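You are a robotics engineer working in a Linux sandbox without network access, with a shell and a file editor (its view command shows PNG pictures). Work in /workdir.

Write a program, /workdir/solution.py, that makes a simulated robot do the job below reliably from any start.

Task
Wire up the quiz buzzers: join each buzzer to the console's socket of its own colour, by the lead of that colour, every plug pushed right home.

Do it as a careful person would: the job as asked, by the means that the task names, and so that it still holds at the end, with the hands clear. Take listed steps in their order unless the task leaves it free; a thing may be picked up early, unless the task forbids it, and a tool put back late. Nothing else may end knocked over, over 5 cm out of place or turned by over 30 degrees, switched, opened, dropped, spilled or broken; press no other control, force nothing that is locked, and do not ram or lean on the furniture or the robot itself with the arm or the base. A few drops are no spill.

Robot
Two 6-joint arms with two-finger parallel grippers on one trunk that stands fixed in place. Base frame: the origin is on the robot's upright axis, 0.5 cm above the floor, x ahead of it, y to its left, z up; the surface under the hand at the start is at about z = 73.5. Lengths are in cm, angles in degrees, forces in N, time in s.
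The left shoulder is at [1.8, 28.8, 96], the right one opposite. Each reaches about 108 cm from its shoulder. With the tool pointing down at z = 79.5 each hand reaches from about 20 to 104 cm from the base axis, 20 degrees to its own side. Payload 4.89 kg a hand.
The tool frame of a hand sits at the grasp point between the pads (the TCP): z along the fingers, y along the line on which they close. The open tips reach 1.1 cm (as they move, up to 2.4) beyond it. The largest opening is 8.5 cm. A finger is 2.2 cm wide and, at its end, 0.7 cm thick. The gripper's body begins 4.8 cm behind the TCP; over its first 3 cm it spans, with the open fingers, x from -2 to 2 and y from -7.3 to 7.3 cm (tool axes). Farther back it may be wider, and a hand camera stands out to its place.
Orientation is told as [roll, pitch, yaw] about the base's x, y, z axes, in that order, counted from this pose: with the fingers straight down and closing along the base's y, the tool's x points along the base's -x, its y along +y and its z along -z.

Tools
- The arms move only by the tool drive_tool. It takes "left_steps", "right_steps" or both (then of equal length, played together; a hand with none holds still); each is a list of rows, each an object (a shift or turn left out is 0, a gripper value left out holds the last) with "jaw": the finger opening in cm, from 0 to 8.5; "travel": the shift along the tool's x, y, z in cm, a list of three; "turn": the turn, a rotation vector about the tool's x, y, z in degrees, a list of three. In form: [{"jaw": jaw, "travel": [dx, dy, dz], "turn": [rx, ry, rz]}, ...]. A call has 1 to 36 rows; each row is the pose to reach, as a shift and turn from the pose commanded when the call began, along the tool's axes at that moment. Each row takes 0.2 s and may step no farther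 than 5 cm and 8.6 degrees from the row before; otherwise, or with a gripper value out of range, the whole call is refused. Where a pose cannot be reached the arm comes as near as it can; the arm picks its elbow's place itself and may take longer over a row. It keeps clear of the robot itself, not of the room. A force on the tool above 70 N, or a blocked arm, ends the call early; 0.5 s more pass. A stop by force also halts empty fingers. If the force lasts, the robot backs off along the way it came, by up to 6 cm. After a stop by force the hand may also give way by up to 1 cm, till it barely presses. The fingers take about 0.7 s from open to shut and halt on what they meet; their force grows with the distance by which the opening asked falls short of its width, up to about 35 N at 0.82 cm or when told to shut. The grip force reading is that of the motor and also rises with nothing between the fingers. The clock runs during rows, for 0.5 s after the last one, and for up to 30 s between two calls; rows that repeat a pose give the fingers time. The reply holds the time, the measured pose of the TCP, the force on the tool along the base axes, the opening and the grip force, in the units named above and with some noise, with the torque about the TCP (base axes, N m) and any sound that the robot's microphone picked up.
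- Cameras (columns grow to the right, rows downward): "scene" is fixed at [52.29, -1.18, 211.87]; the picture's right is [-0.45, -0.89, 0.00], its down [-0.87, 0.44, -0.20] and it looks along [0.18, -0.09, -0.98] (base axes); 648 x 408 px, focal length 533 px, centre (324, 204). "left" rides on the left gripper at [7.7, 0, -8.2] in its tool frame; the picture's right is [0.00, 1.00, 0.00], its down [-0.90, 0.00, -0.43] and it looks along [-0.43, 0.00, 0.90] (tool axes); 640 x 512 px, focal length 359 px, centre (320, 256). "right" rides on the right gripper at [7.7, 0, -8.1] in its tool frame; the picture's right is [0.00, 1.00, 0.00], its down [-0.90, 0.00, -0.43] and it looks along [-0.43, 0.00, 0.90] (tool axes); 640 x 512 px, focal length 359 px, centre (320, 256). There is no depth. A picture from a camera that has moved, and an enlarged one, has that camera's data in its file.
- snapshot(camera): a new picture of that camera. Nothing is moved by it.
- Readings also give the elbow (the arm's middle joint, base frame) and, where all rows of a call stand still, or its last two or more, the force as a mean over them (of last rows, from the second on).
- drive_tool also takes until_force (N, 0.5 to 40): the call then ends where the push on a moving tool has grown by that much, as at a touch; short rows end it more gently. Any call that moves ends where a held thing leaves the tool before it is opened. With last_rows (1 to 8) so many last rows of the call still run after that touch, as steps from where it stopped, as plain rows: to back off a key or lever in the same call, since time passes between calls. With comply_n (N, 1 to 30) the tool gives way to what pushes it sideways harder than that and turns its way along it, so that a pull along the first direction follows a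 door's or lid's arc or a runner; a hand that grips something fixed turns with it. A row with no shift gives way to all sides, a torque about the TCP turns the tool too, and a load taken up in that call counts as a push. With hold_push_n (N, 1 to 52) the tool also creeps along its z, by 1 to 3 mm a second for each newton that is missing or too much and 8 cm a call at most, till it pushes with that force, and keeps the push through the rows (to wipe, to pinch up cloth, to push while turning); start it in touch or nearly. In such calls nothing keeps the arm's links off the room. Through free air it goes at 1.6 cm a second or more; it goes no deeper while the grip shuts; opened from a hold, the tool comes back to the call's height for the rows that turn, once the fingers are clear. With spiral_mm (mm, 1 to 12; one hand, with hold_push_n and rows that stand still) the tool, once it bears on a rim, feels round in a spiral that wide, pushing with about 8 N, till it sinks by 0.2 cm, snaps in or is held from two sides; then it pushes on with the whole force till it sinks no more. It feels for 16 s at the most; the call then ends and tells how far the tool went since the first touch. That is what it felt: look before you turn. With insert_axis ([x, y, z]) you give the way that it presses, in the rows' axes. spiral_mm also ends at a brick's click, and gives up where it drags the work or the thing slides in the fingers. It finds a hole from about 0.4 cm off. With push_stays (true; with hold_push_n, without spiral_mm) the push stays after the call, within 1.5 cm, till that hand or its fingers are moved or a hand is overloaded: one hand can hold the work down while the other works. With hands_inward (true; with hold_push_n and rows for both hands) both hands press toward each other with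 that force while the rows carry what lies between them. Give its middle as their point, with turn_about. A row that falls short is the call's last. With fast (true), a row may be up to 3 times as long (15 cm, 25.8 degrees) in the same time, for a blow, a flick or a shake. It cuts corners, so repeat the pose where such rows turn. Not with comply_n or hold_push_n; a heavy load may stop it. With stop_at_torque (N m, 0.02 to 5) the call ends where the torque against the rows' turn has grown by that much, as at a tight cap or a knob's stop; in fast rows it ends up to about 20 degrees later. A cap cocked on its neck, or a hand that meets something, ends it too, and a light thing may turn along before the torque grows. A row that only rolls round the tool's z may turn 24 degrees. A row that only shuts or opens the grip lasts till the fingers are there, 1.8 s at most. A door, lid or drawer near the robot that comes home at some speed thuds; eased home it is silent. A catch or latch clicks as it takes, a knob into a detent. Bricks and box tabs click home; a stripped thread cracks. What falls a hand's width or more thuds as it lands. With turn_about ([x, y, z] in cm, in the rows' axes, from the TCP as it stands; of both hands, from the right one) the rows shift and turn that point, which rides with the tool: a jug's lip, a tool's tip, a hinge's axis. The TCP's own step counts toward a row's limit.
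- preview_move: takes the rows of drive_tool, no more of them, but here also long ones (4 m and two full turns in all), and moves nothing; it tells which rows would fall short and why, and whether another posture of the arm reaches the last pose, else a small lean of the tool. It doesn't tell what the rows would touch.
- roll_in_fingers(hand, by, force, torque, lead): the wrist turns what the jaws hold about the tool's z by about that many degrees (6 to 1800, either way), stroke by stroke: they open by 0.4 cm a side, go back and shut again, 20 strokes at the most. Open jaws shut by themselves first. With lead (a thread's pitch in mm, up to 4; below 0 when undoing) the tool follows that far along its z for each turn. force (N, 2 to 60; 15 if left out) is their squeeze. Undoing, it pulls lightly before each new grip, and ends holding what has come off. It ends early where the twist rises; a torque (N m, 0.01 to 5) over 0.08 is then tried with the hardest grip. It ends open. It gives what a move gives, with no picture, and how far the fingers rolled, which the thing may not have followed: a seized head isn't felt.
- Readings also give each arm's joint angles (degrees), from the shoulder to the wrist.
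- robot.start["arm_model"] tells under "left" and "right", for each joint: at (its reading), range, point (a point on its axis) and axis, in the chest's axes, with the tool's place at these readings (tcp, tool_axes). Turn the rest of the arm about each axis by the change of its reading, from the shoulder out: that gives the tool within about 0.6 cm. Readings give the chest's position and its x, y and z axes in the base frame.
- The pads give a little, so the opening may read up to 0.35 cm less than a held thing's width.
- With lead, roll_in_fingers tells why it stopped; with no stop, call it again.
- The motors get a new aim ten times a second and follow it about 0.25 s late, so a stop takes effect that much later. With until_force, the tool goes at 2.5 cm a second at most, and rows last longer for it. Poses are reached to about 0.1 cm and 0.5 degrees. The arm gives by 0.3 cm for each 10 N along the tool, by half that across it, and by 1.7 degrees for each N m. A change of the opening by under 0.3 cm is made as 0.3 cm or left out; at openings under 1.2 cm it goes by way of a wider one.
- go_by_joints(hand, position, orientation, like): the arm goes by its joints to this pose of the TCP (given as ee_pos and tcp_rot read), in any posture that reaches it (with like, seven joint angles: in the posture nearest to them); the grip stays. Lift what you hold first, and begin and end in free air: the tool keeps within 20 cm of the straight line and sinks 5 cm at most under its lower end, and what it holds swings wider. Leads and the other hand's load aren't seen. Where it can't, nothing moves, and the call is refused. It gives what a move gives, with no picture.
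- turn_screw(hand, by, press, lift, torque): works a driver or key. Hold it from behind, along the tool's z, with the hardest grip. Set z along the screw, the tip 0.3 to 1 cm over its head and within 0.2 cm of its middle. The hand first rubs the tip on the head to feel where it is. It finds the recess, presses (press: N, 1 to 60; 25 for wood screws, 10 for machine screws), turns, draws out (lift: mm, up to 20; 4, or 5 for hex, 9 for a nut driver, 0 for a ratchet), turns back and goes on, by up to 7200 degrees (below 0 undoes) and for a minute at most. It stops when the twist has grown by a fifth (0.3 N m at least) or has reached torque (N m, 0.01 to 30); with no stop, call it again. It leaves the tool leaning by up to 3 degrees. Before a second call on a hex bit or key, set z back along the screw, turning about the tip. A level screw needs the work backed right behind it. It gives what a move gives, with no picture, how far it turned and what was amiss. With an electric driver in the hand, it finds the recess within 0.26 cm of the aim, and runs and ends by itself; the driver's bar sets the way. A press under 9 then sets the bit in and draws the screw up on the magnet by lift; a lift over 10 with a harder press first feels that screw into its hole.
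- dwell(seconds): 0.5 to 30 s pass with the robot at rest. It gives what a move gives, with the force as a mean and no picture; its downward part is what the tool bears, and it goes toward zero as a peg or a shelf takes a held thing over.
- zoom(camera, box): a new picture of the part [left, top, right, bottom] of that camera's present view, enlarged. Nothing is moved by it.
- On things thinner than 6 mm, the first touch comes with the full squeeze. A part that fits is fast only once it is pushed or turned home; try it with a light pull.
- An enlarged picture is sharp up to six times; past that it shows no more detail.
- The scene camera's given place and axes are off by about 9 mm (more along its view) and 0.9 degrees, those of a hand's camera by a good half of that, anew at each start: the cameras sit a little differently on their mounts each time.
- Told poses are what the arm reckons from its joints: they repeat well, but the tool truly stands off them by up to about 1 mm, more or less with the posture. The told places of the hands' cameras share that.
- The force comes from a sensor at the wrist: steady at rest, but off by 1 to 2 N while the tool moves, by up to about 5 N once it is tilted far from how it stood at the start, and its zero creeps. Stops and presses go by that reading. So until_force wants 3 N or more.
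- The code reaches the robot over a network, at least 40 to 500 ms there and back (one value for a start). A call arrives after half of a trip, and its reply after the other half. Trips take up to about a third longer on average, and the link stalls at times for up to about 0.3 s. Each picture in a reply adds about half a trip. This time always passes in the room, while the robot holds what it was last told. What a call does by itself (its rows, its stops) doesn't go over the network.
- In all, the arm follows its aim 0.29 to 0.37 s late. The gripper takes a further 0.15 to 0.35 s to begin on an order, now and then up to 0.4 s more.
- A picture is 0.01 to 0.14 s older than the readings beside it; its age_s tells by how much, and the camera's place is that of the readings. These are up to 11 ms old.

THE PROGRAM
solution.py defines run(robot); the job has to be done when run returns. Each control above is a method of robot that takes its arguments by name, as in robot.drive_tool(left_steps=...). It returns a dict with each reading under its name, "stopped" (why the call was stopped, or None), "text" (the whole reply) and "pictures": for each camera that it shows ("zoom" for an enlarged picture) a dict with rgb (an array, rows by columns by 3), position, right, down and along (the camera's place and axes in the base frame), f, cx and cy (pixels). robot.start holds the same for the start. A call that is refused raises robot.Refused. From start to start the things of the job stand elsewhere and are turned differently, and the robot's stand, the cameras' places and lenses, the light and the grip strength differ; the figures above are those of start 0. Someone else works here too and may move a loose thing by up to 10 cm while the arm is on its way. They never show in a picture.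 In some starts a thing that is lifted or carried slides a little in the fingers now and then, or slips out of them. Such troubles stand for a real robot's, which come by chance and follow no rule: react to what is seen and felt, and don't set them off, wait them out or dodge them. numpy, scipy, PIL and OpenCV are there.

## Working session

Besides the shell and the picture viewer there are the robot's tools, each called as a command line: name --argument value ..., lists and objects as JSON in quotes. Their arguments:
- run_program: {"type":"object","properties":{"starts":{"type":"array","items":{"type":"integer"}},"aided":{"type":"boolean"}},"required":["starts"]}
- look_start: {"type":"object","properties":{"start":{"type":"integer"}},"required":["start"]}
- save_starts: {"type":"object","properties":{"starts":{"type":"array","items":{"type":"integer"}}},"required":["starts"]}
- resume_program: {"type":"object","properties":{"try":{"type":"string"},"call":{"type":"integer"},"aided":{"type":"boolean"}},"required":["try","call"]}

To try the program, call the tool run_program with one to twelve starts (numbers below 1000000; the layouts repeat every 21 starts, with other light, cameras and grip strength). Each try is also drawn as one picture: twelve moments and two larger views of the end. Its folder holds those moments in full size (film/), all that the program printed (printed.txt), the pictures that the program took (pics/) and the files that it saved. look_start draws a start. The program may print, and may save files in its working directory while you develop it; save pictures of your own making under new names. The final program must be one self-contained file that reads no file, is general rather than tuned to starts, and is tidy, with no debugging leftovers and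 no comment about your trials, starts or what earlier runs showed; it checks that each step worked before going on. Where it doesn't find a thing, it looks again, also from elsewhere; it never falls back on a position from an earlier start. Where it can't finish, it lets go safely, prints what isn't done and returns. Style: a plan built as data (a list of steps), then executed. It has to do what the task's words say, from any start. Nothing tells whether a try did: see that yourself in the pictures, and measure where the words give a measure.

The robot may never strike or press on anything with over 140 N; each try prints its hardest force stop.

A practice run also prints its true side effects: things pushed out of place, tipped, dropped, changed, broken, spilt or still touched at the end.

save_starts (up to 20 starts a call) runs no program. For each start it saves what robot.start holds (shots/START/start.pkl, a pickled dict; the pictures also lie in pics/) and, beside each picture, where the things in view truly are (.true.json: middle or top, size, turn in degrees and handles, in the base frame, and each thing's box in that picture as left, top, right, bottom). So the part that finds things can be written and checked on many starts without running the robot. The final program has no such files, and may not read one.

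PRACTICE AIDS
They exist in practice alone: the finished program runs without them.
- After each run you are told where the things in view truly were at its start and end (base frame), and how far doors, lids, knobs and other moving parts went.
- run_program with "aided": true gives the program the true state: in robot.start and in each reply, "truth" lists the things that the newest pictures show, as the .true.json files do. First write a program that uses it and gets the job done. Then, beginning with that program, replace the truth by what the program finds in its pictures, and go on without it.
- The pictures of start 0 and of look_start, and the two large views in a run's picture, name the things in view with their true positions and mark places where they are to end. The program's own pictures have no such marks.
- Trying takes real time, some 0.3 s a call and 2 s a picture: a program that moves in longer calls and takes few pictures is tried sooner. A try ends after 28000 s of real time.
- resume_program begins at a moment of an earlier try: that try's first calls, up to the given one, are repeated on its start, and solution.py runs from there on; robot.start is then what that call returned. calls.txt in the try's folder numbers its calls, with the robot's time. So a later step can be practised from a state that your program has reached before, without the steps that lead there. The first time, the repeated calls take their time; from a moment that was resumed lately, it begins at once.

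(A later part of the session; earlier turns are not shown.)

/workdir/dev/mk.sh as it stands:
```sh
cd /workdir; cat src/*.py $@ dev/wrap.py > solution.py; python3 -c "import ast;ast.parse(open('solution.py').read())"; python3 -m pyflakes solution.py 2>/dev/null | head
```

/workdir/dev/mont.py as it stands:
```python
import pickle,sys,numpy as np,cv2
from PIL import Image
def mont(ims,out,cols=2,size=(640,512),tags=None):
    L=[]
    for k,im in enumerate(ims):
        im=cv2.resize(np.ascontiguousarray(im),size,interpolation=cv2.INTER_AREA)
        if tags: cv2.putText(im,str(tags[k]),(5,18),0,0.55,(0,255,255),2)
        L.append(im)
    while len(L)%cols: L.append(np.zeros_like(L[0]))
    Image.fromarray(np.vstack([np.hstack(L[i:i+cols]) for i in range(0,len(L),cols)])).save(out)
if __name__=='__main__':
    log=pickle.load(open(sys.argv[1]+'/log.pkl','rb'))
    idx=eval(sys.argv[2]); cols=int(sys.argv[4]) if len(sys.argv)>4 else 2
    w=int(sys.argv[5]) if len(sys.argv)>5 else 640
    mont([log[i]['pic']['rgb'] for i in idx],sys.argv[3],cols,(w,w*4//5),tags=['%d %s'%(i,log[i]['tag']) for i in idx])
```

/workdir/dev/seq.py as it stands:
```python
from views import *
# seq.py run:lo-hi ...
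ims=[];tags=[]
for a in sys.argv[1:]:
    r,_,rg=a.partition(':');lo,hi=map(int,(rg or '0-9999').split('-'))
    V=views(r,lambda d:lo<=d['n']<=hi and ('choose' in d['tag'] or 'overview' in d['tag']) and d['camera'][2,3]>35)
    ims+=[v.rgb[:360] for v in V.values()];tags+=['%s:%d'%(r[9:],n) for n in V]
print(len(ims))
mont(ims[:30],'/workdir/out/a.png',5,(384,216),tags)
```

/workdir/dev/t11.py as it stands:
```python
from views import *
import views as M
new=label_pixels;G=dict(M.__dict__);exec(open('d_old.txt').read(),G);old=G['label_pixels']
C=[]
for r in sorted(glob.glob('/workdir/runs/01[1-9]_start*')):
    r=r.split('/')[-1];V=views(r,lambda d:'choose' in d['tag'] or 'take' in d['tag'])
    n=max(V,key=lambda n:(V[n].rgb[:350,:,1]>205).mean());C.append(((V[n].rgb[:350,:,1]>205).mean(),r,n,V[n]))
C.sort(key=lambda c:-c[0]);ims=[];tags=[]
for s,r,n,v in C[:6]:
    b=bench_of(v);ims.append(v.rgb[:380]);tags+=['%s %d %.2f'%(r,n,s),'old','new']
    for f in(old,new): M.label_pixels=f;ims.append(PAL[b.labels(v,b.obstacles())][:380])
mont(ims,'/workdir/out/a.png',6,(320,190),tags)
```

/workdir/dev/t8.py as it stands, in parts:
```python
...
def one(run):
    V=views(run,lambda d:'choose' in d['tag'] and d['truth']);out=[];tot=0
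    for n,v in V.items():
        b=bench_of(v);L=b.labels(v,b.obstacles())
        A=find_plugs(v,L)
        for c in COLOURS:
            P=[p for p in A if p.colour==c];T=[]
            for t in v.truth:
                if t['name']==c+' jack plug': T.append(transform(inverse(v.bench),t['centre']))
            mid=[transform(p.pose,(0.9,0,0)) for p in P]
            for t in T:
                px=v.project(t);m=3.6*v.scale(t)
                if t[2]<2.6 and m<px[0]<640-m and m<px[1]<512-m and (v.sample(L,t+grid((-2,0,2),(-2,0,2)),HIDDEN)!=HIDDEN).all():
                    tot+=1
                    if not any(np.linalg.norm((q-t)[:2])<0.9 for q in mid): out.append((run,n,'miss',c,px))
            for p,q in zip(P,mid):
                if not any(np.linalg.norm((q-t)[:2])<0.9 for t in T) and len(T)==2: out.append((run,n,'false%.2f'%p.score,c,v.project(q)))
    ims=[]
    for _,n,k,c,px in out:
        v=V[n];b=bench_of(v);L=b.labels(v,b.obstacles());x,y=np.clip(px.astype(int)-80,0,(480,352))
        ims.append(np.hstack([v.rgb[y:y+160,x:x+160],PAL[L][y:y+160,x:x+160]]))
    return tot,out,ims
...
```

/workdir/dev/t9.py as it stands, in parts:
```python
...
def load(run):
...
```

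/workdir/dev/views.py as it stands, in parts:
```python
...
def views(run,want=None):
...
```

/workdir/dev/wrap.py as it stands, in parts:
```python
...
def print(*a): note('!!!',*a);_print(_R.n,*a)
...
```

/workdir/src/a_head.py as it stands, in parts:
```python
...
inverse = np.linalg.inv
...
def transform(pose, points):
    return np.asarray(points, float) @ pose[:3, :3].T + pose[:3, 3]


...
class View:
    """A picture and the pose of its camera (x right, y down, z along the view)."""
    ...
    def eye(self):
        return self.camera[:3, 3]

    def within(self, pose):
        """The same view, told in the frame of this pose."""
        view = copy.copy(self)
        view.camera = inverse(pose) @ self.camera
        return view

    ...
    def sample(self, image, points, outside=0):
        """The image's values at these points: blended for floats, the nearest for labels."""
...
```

```bash
cd /workdir/dev && sed -i "s/('choose' in d\['tag'\] or 'overview' in d\['tag'\])/('choose' in d['tag'] or 'search' in d['tag'])/" seq.py && sed -i "s/'choose' in d\['tag'\] and/('choose' in d['tag'] or 'search' in d['tag']) and/" t8.py t11.py; cat views.py; cat > edge.py <<'E'
from views import *
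import glob,pickle
for f in sorted(sum((glob.glob('/workdir/runs/%s_start*/views.pkl'%a) for a in sys.argv[1:]),[])):
    best={};first={}
    with open(f,'rb') as h:
        while 1:
            try: d=pickle.load(h)
            except EOFError: break
            if not d['sockets'] or not d['truth']: continue
            for t in d['truth']:
                if 'jack plug' in t['name']:
                    p=transform(inverse(d['bench']),t['centre']);c=t['name'].split()[0]
                    if p[0]<best.get(c,(9,))[0]: best[c]=(p[0],p[1],p[2],d['n'])
    print(f.split('/')[3],int(f.split('start')[1].split('/')[0])%21,' '.join('%s(%.1f,%.0f,%.1f)@%d'%(c,*v) for c,v in sorted(best.items(),key=lambda x:x[1][0])[:3]))
E
python3 edge.py 012 013 014
```

```text
import pickle,glob,sys
exec(''.join(open(f).read() for f in sorted(glob.glob('/workdir/src/*.py'))))
from mont import mont
np.set_printoptions(precision=2,suppress=True,linewidth=180)
PAL=np.array([(255,0,0),(255,255,0),(0,200,0),(0,80,255),(255,255,255),(200,0,200),(90,70,50),(0,0,0),(0,200,200),(60,60,90)],np.uint8)
def views(run,want=None):
    out={}
    with open(f'/workdir/runs/{run}/views.pkl','rb') as f:
        while True:
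            try: d=pickle.load(f)
            except EOFError: break
            if want and not want(d): continue
            v=View.__new__(View);v.__dict__.update(d);v.rgb=cv2.imdecode(d['png'],1);v.smooth=cv2.GaussianBlur(v.rgb.astype(np.float32),(0,0),0.7);out[d['n']]=v
    return out
def bench_of(v):
    b=Wiring.__new__(Wiring);b.sockets=v.sockets;b.gaps=v.filled if isinstance(v.filled,dict) else dict.fromkeys(v.filled,0);return b
if __name__=='__main__':
    ns=eval(sys.argv[2]);V=views(sys.argv[1],(lambda d:ns in d['tag']) if isinstance(ns,str) else (lambda d:d['n'] in ns))
    cols=int(sys.argv[3]) if len(sys.argv)>3 else 2;w=int(sys.argv[4]) if len(sys.argv)>4 else 640
    mont([v.rgb for v in V.values()],'/workdir/out/a.png',cols,(w,w*4//5),['%d %s'%(n,v.tag) for n,v in V.items()])
012_start113 8 blue(-27.3,-15,0.7)@232 green(-23.9,18,0.6)@69 red(-16.5,19,0.6)@85
012_start114 9 blue(-25.4,-16,0.6)@283 green(-23.9,18,0.6)@82 white(-23.9,-21,0.6)@309
012_start115 10 green(-24.2,16,0.8)@66 blue(-23.9,-18,0.8)@176 red(-16.6,19,0.8)@66
012_start116 11 blue(-24.9,-17,0.7)@216 green(-23.7,19,0.7)@56 red(-15.7,20,0.7)@65
012_start117 12 red(-28.4,21,0.7)@62 blue(-26.0,-16,1.0)@283 white(-24.5,-25,1.0)@506
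012_start118 13 green(-23.9,18,0.7)@76 blue(-23.7,-15,0.7)@187 red(-16.3,19,0.7)@76
012_start119 14 blue(-25.2,-17,0.8)@231 green(-23.8,18,0.9)@68 red(-16.6,19,0.9)@77
012_start120 15 green(-24.4,19,0.7)@69 blue(-24.1,-17,0.5)@255 red(-16.4,19,0.7)@78
012_start121 16 green(-24.2,19,0.7)@68 red(-15.8,19,0.7)@87 white(-15.6,-13,0.7)@249
012_start122 17 blue(-24.2,-18,0.7)@242 green(-23.9,18,0.7)@68 red(-16.9,18,0.7)@77
012_start123 18 blue(-25.2,-17,0.7)@244 green(-24.1,18,0.8)@68 red(-16.4,18,0.8)@84
012_start124 19 blue(-24.5,-19,0.7)@232 green(-23.8,18,0.7)@105 red(-16.0,19,0.6)@78
013_start114 9 yellow(-15.4,32,3.1)@78 white(-15.3,-33,13.1)@38 green(-13.4,16,1.0)@16
013_start117 12 yellow(-15.2,32,3.1)@77 white(-15.0,-32,13.4)@37 blue(-14.0,-17,1.0)@26
013_start120 15 yellow(-15.2,33,3.2)@84 white(-15.2,-32,3.3)@42 green(-9.3,20,0.7)@94
013_start6 6 yellow(-15.3,33,13.1)@83 white(-15.2,-32,3.5)@36 red(-9.3,13,1.5)@16
014_start125 20 green(-24.2,17,1.0)@80 blue(-24.0,-19,0.5)@282 yellow(-18.2,32,2.4)@190
014_start126 0 green(-24.1,18,0.7)@104 blue(-16.5,-25,0.7)@187 red(-16.2,20,0.7)@104
014_start127 1 blue(-25.6,-17,0.5)@313 green(-23.8,18,0.7)@87 white(-16.5,-13,0.5)@315
014_start128 2 blue(-24.5,-18,0.8)@313 green(-24.5,18,0.8)@136 white(-16.0,-14,0.8)@315
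014_start129 3 blue(-24.1,-17,0.5)@302 green(-24.0,18,0.8)@71 white(-17.4,-12,0.5)@304
014_start130 4 green(-24.0,18,0.8)@78 blue(-20.6,-19,0.8)@224 red(-16.4,19,0.8)@87
014_start131 5 green(-26.8,12,0.6)@66 blue(-23.4,-19,0.6)@259 white(-17.6,-13,0.6)@343
014_start132 6 blue(-25.2,-17,0.8)@296 green(-23.4,16,0.8)@85 red(-16.5,19,0.8)@131
014_start133 7 blue(-24.9,-17,0.6)@296 green(-24.0,18,0.6)@121 white(-16.7,-13,0.6)@298
```

```bash
cd /workdir/dev && cat > t20.py <<'E'
from views import *
import re
ims=[];tags=[]
for f in sorted(sum((glob.glob('/workdir/runs/%s_start*/log.txt'%a) for a in sys.argv[1:]),[])):
    run=f.split('/')[3];want=[];cur=None;seen=set()
    for l in open(f):
        if '===' in l: cur=l.split('===')[1].strip()
        if 'look view_from<' in l and ('choose' in l or 'search' in l) and cur in("connect ('console', 'green')","connect ('console', 'blue')") and cur not in seen:
            seen.add(cur);want.append(int(l[1:].split()[0]))
    for n,v in views(run,lambda d:d['n'] in want).items():
        s=1 if v.eye[1]>0 else -1
        xs,ys=np.meshgrid(np.arange(0,-36,-0.15),s*np.arange(42,0,-0.15),indexing='ij')
        im=v.sample(v.smooth,np.stack([xs,ys,0*xs],-1)).astype(np.uint8).copy()
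        for x in (20,25,30): im[int(x/0.15),::4]=0
        ims.append(im);tags.append('%s:%d'%(run[9:],n))
mont(ims,'/workdir/out/a.png',7,(280,240),tags)
E
python3 t20.py 012 014
```

```text
(no output)
```

View /workdir/out/a.png

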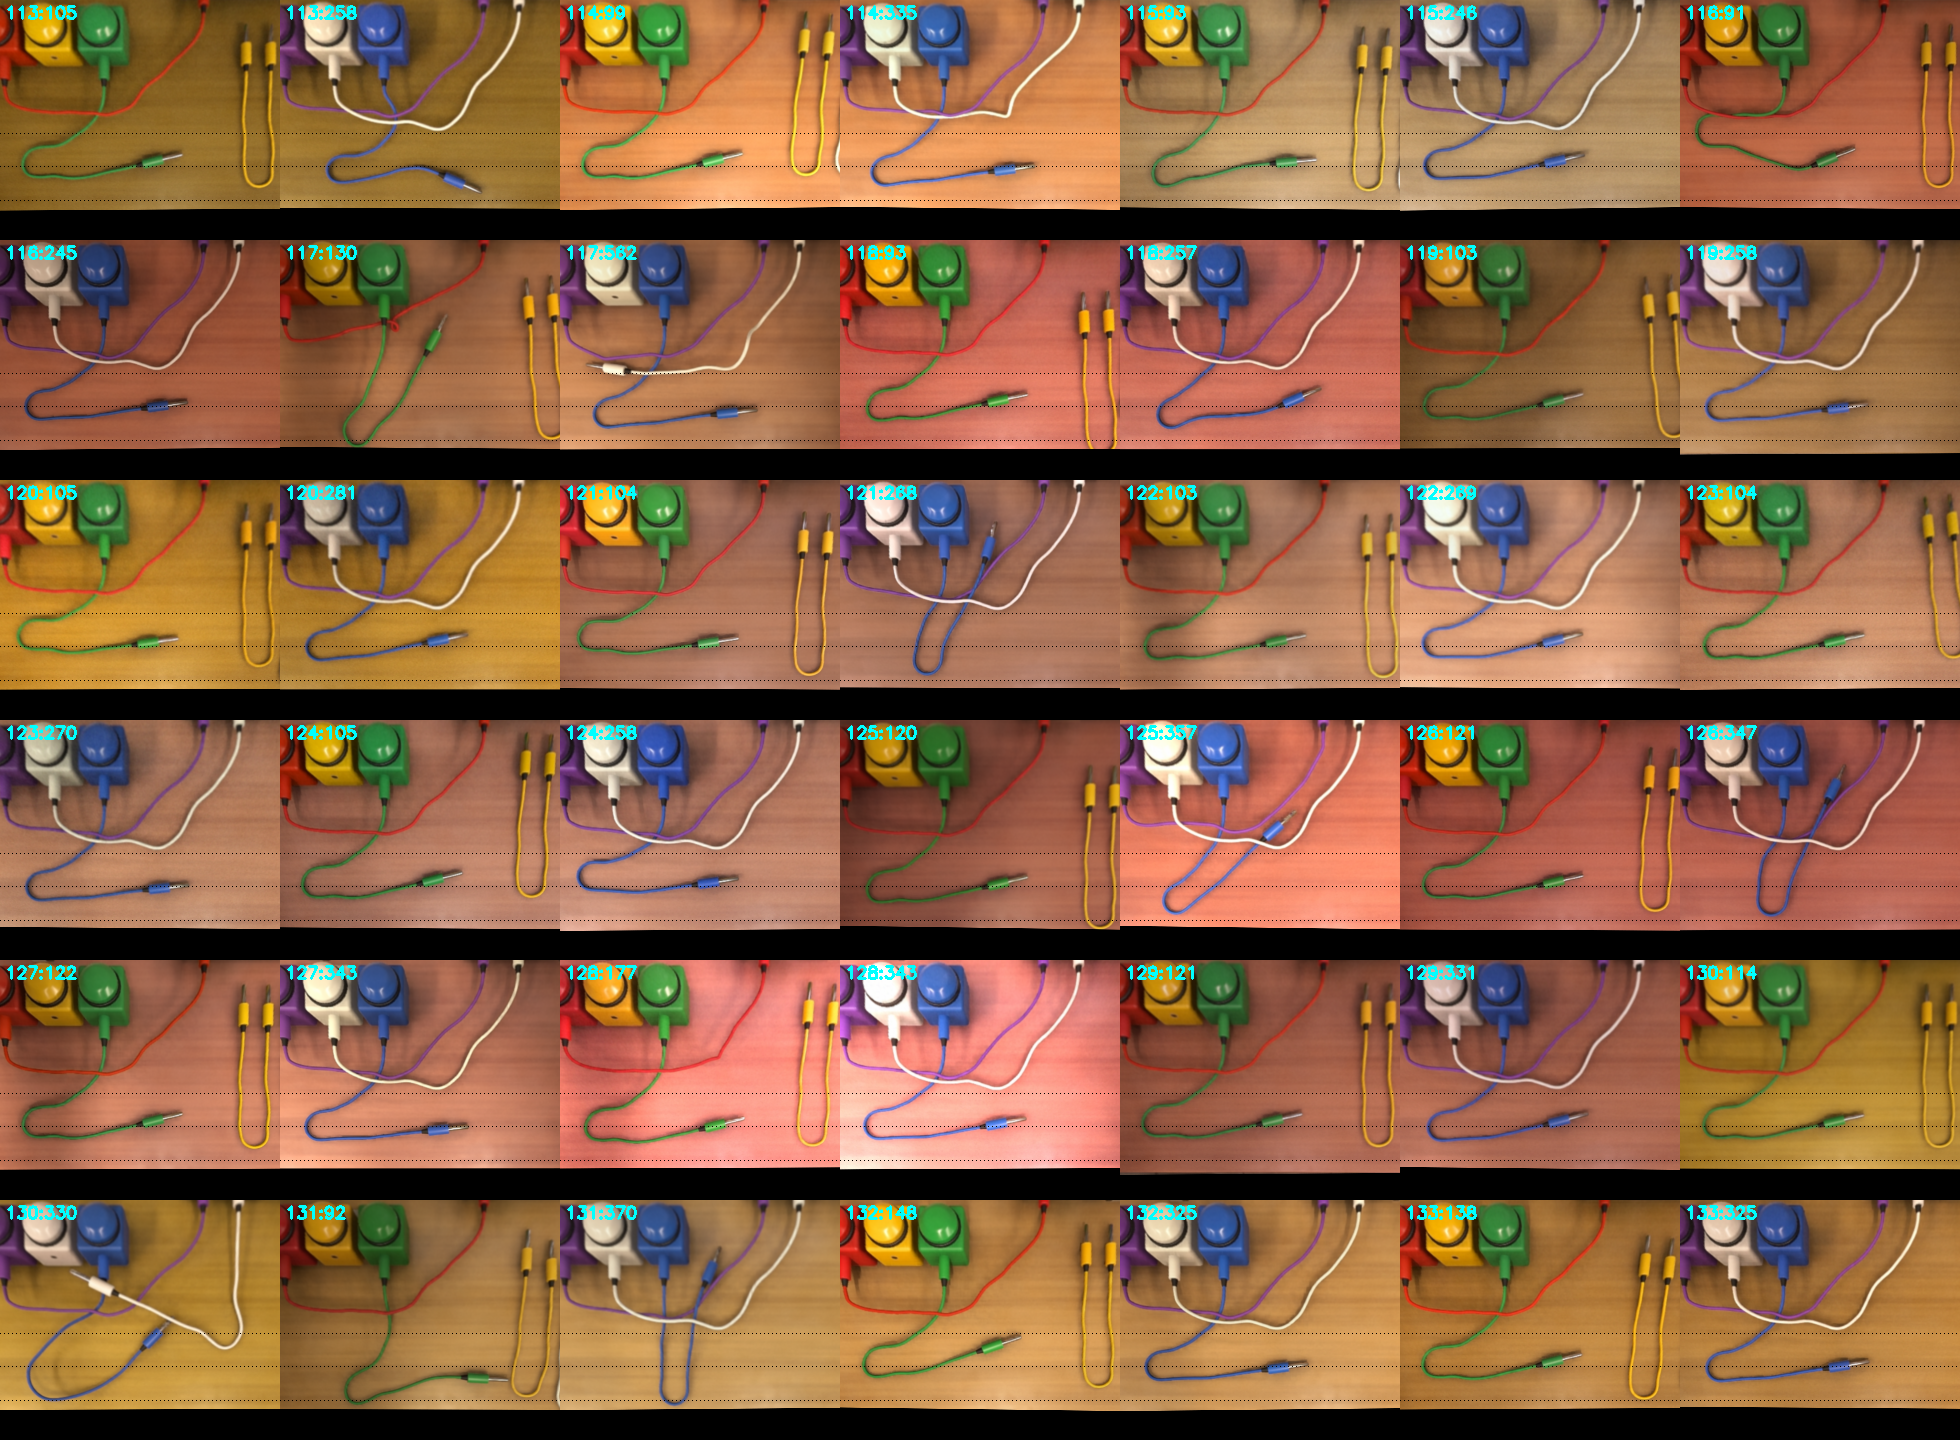

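```bash
cd /workdir/dev && ls /workdir/runs/012_start117 /workdir/runs/012_start117/pics | head -20; ls /workdir/shots | head -50 | tr '\n' ' '; cat > t21.py <<'E'
from views import *
ims=[];tags=[]
for f in sorted(sum((glob.glob('/workdir/runs/%s_start*/views.pkl'%a) for a in sys.argv[1:]),[])):
    run=f.split('/')[3];lay=int(run.split('start')[1])%21
    with open(f,'rb') as h:
        while 1:
            d=pickle.load(h)
            if len(d['sockets'])==12: break
    s=pickle.load(open('/workdir/shots/%d/start.pkl'%lay,'rb'))
    v=View(s['pictures']['scene']).within(d['bench'])
    xs,ys=np.meshgrid(np.arange(12,-60,-0.3),np.arange(50,-50,-0.3),indexing='ij')
    im=v.sample(v.smooth,np.stack([xs,ys,0*xs],-1)).astype(np.uint8).copy()
    for x in (20,30,40): im[int((x+12)/0.3),::4]=0
    ims.append(im);tags.append(str(lay))
mont(ims,'/workdir/out/a.png',6,(330,240),tags)
E
python3 t21.py 012 014
```

```text
/workdir/runs/012_start117:
calls.txt
film
film.png
log.txt
pics
printed.txt
solution.py
views.pkl

/workdir/runs/012_start117/pics:
000_left.json
000_left.png
000_right.json
000_right.png
000_scene.json
000_scene.png
004_left.json
004_left.png
006_left.json
0 1 10 11 12 13 14 15 16 17 18 19 2 20 21 22 23 24 25 26 27 28 29 3 30 31 32 33 34 35 36 37 38 39 4 40 41 42 43 44 45 46 47 48 49 5 50 51 52 53 
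```

View /workdir/out/a.png

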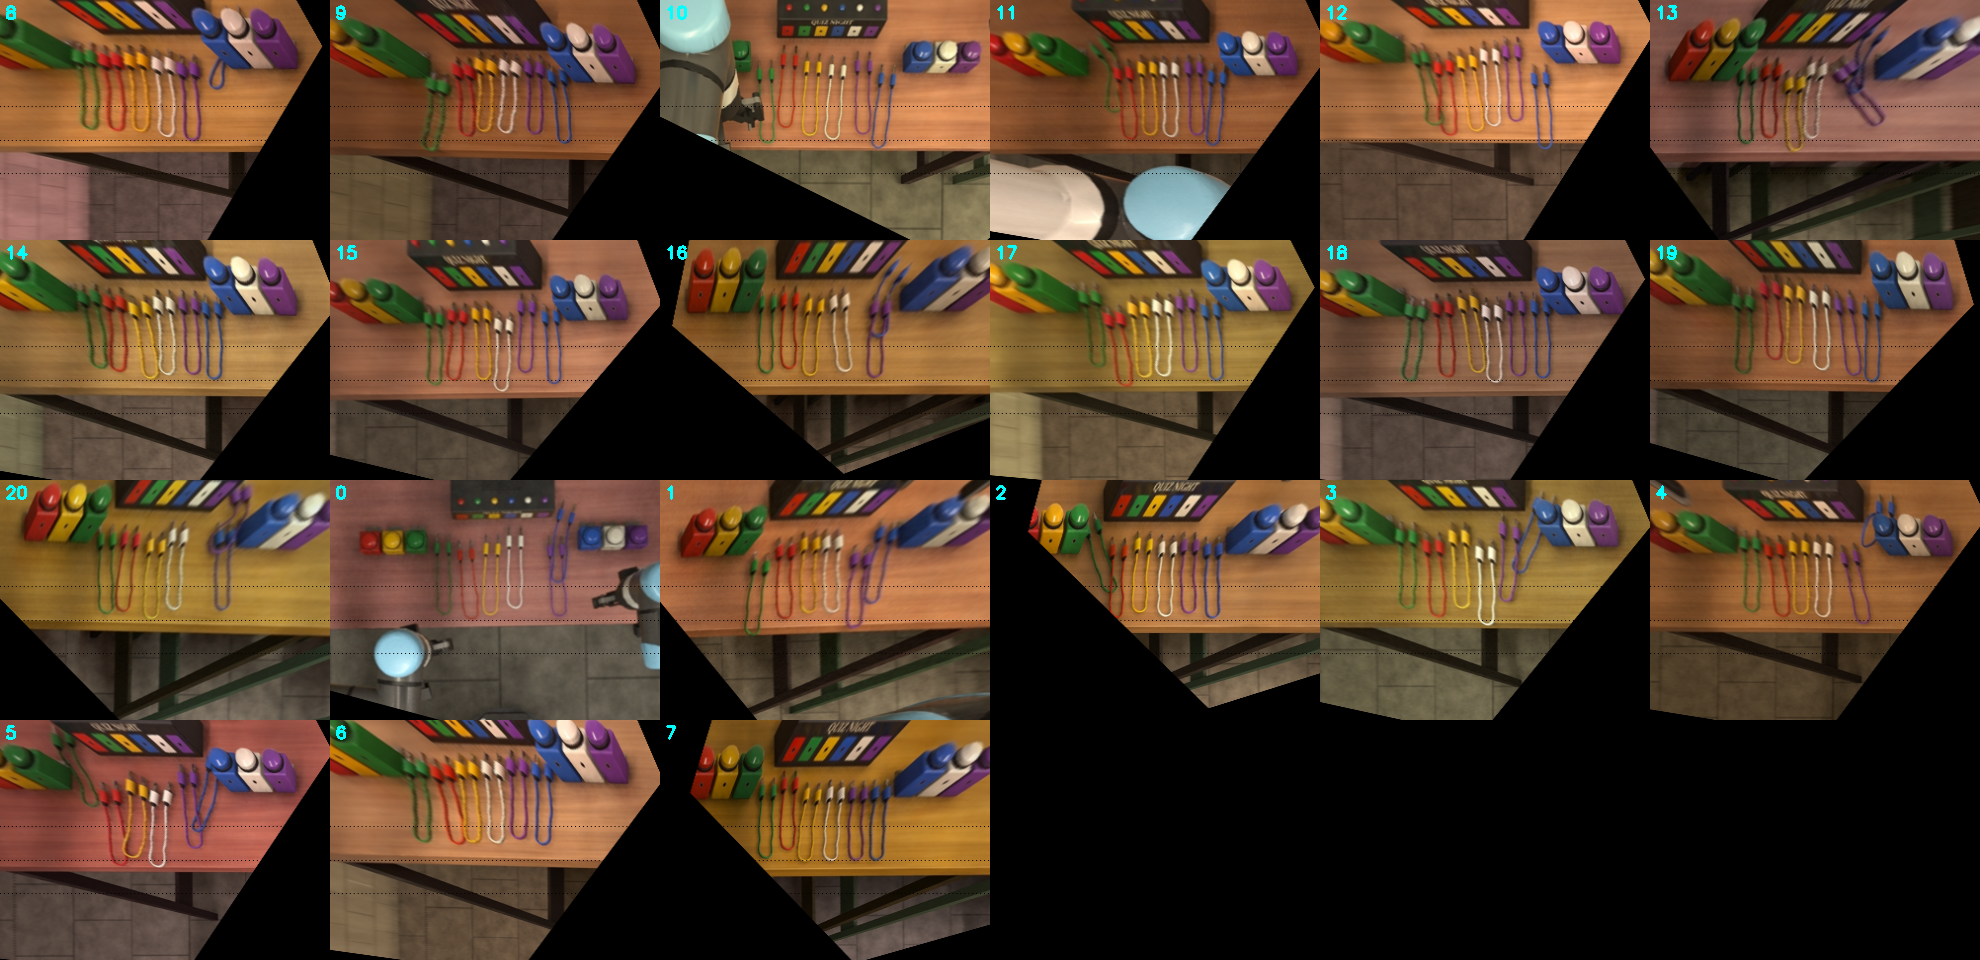

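```bash
cd /workdir && sh dev/mk.sh && grep -c "trouble\|_drops" solution.py; awk 'length>110{print FILENAME": "FNR": "length}' src/*.py
```

```text
0
src/g_grasp.py: 128: 112
src/h_job.py: 143: 111
src/h_job.py: 160: 111
src/h_job.py: 174: 114
src/h_job.py: 181: 112
src/i_plan.py: 24: 115
```

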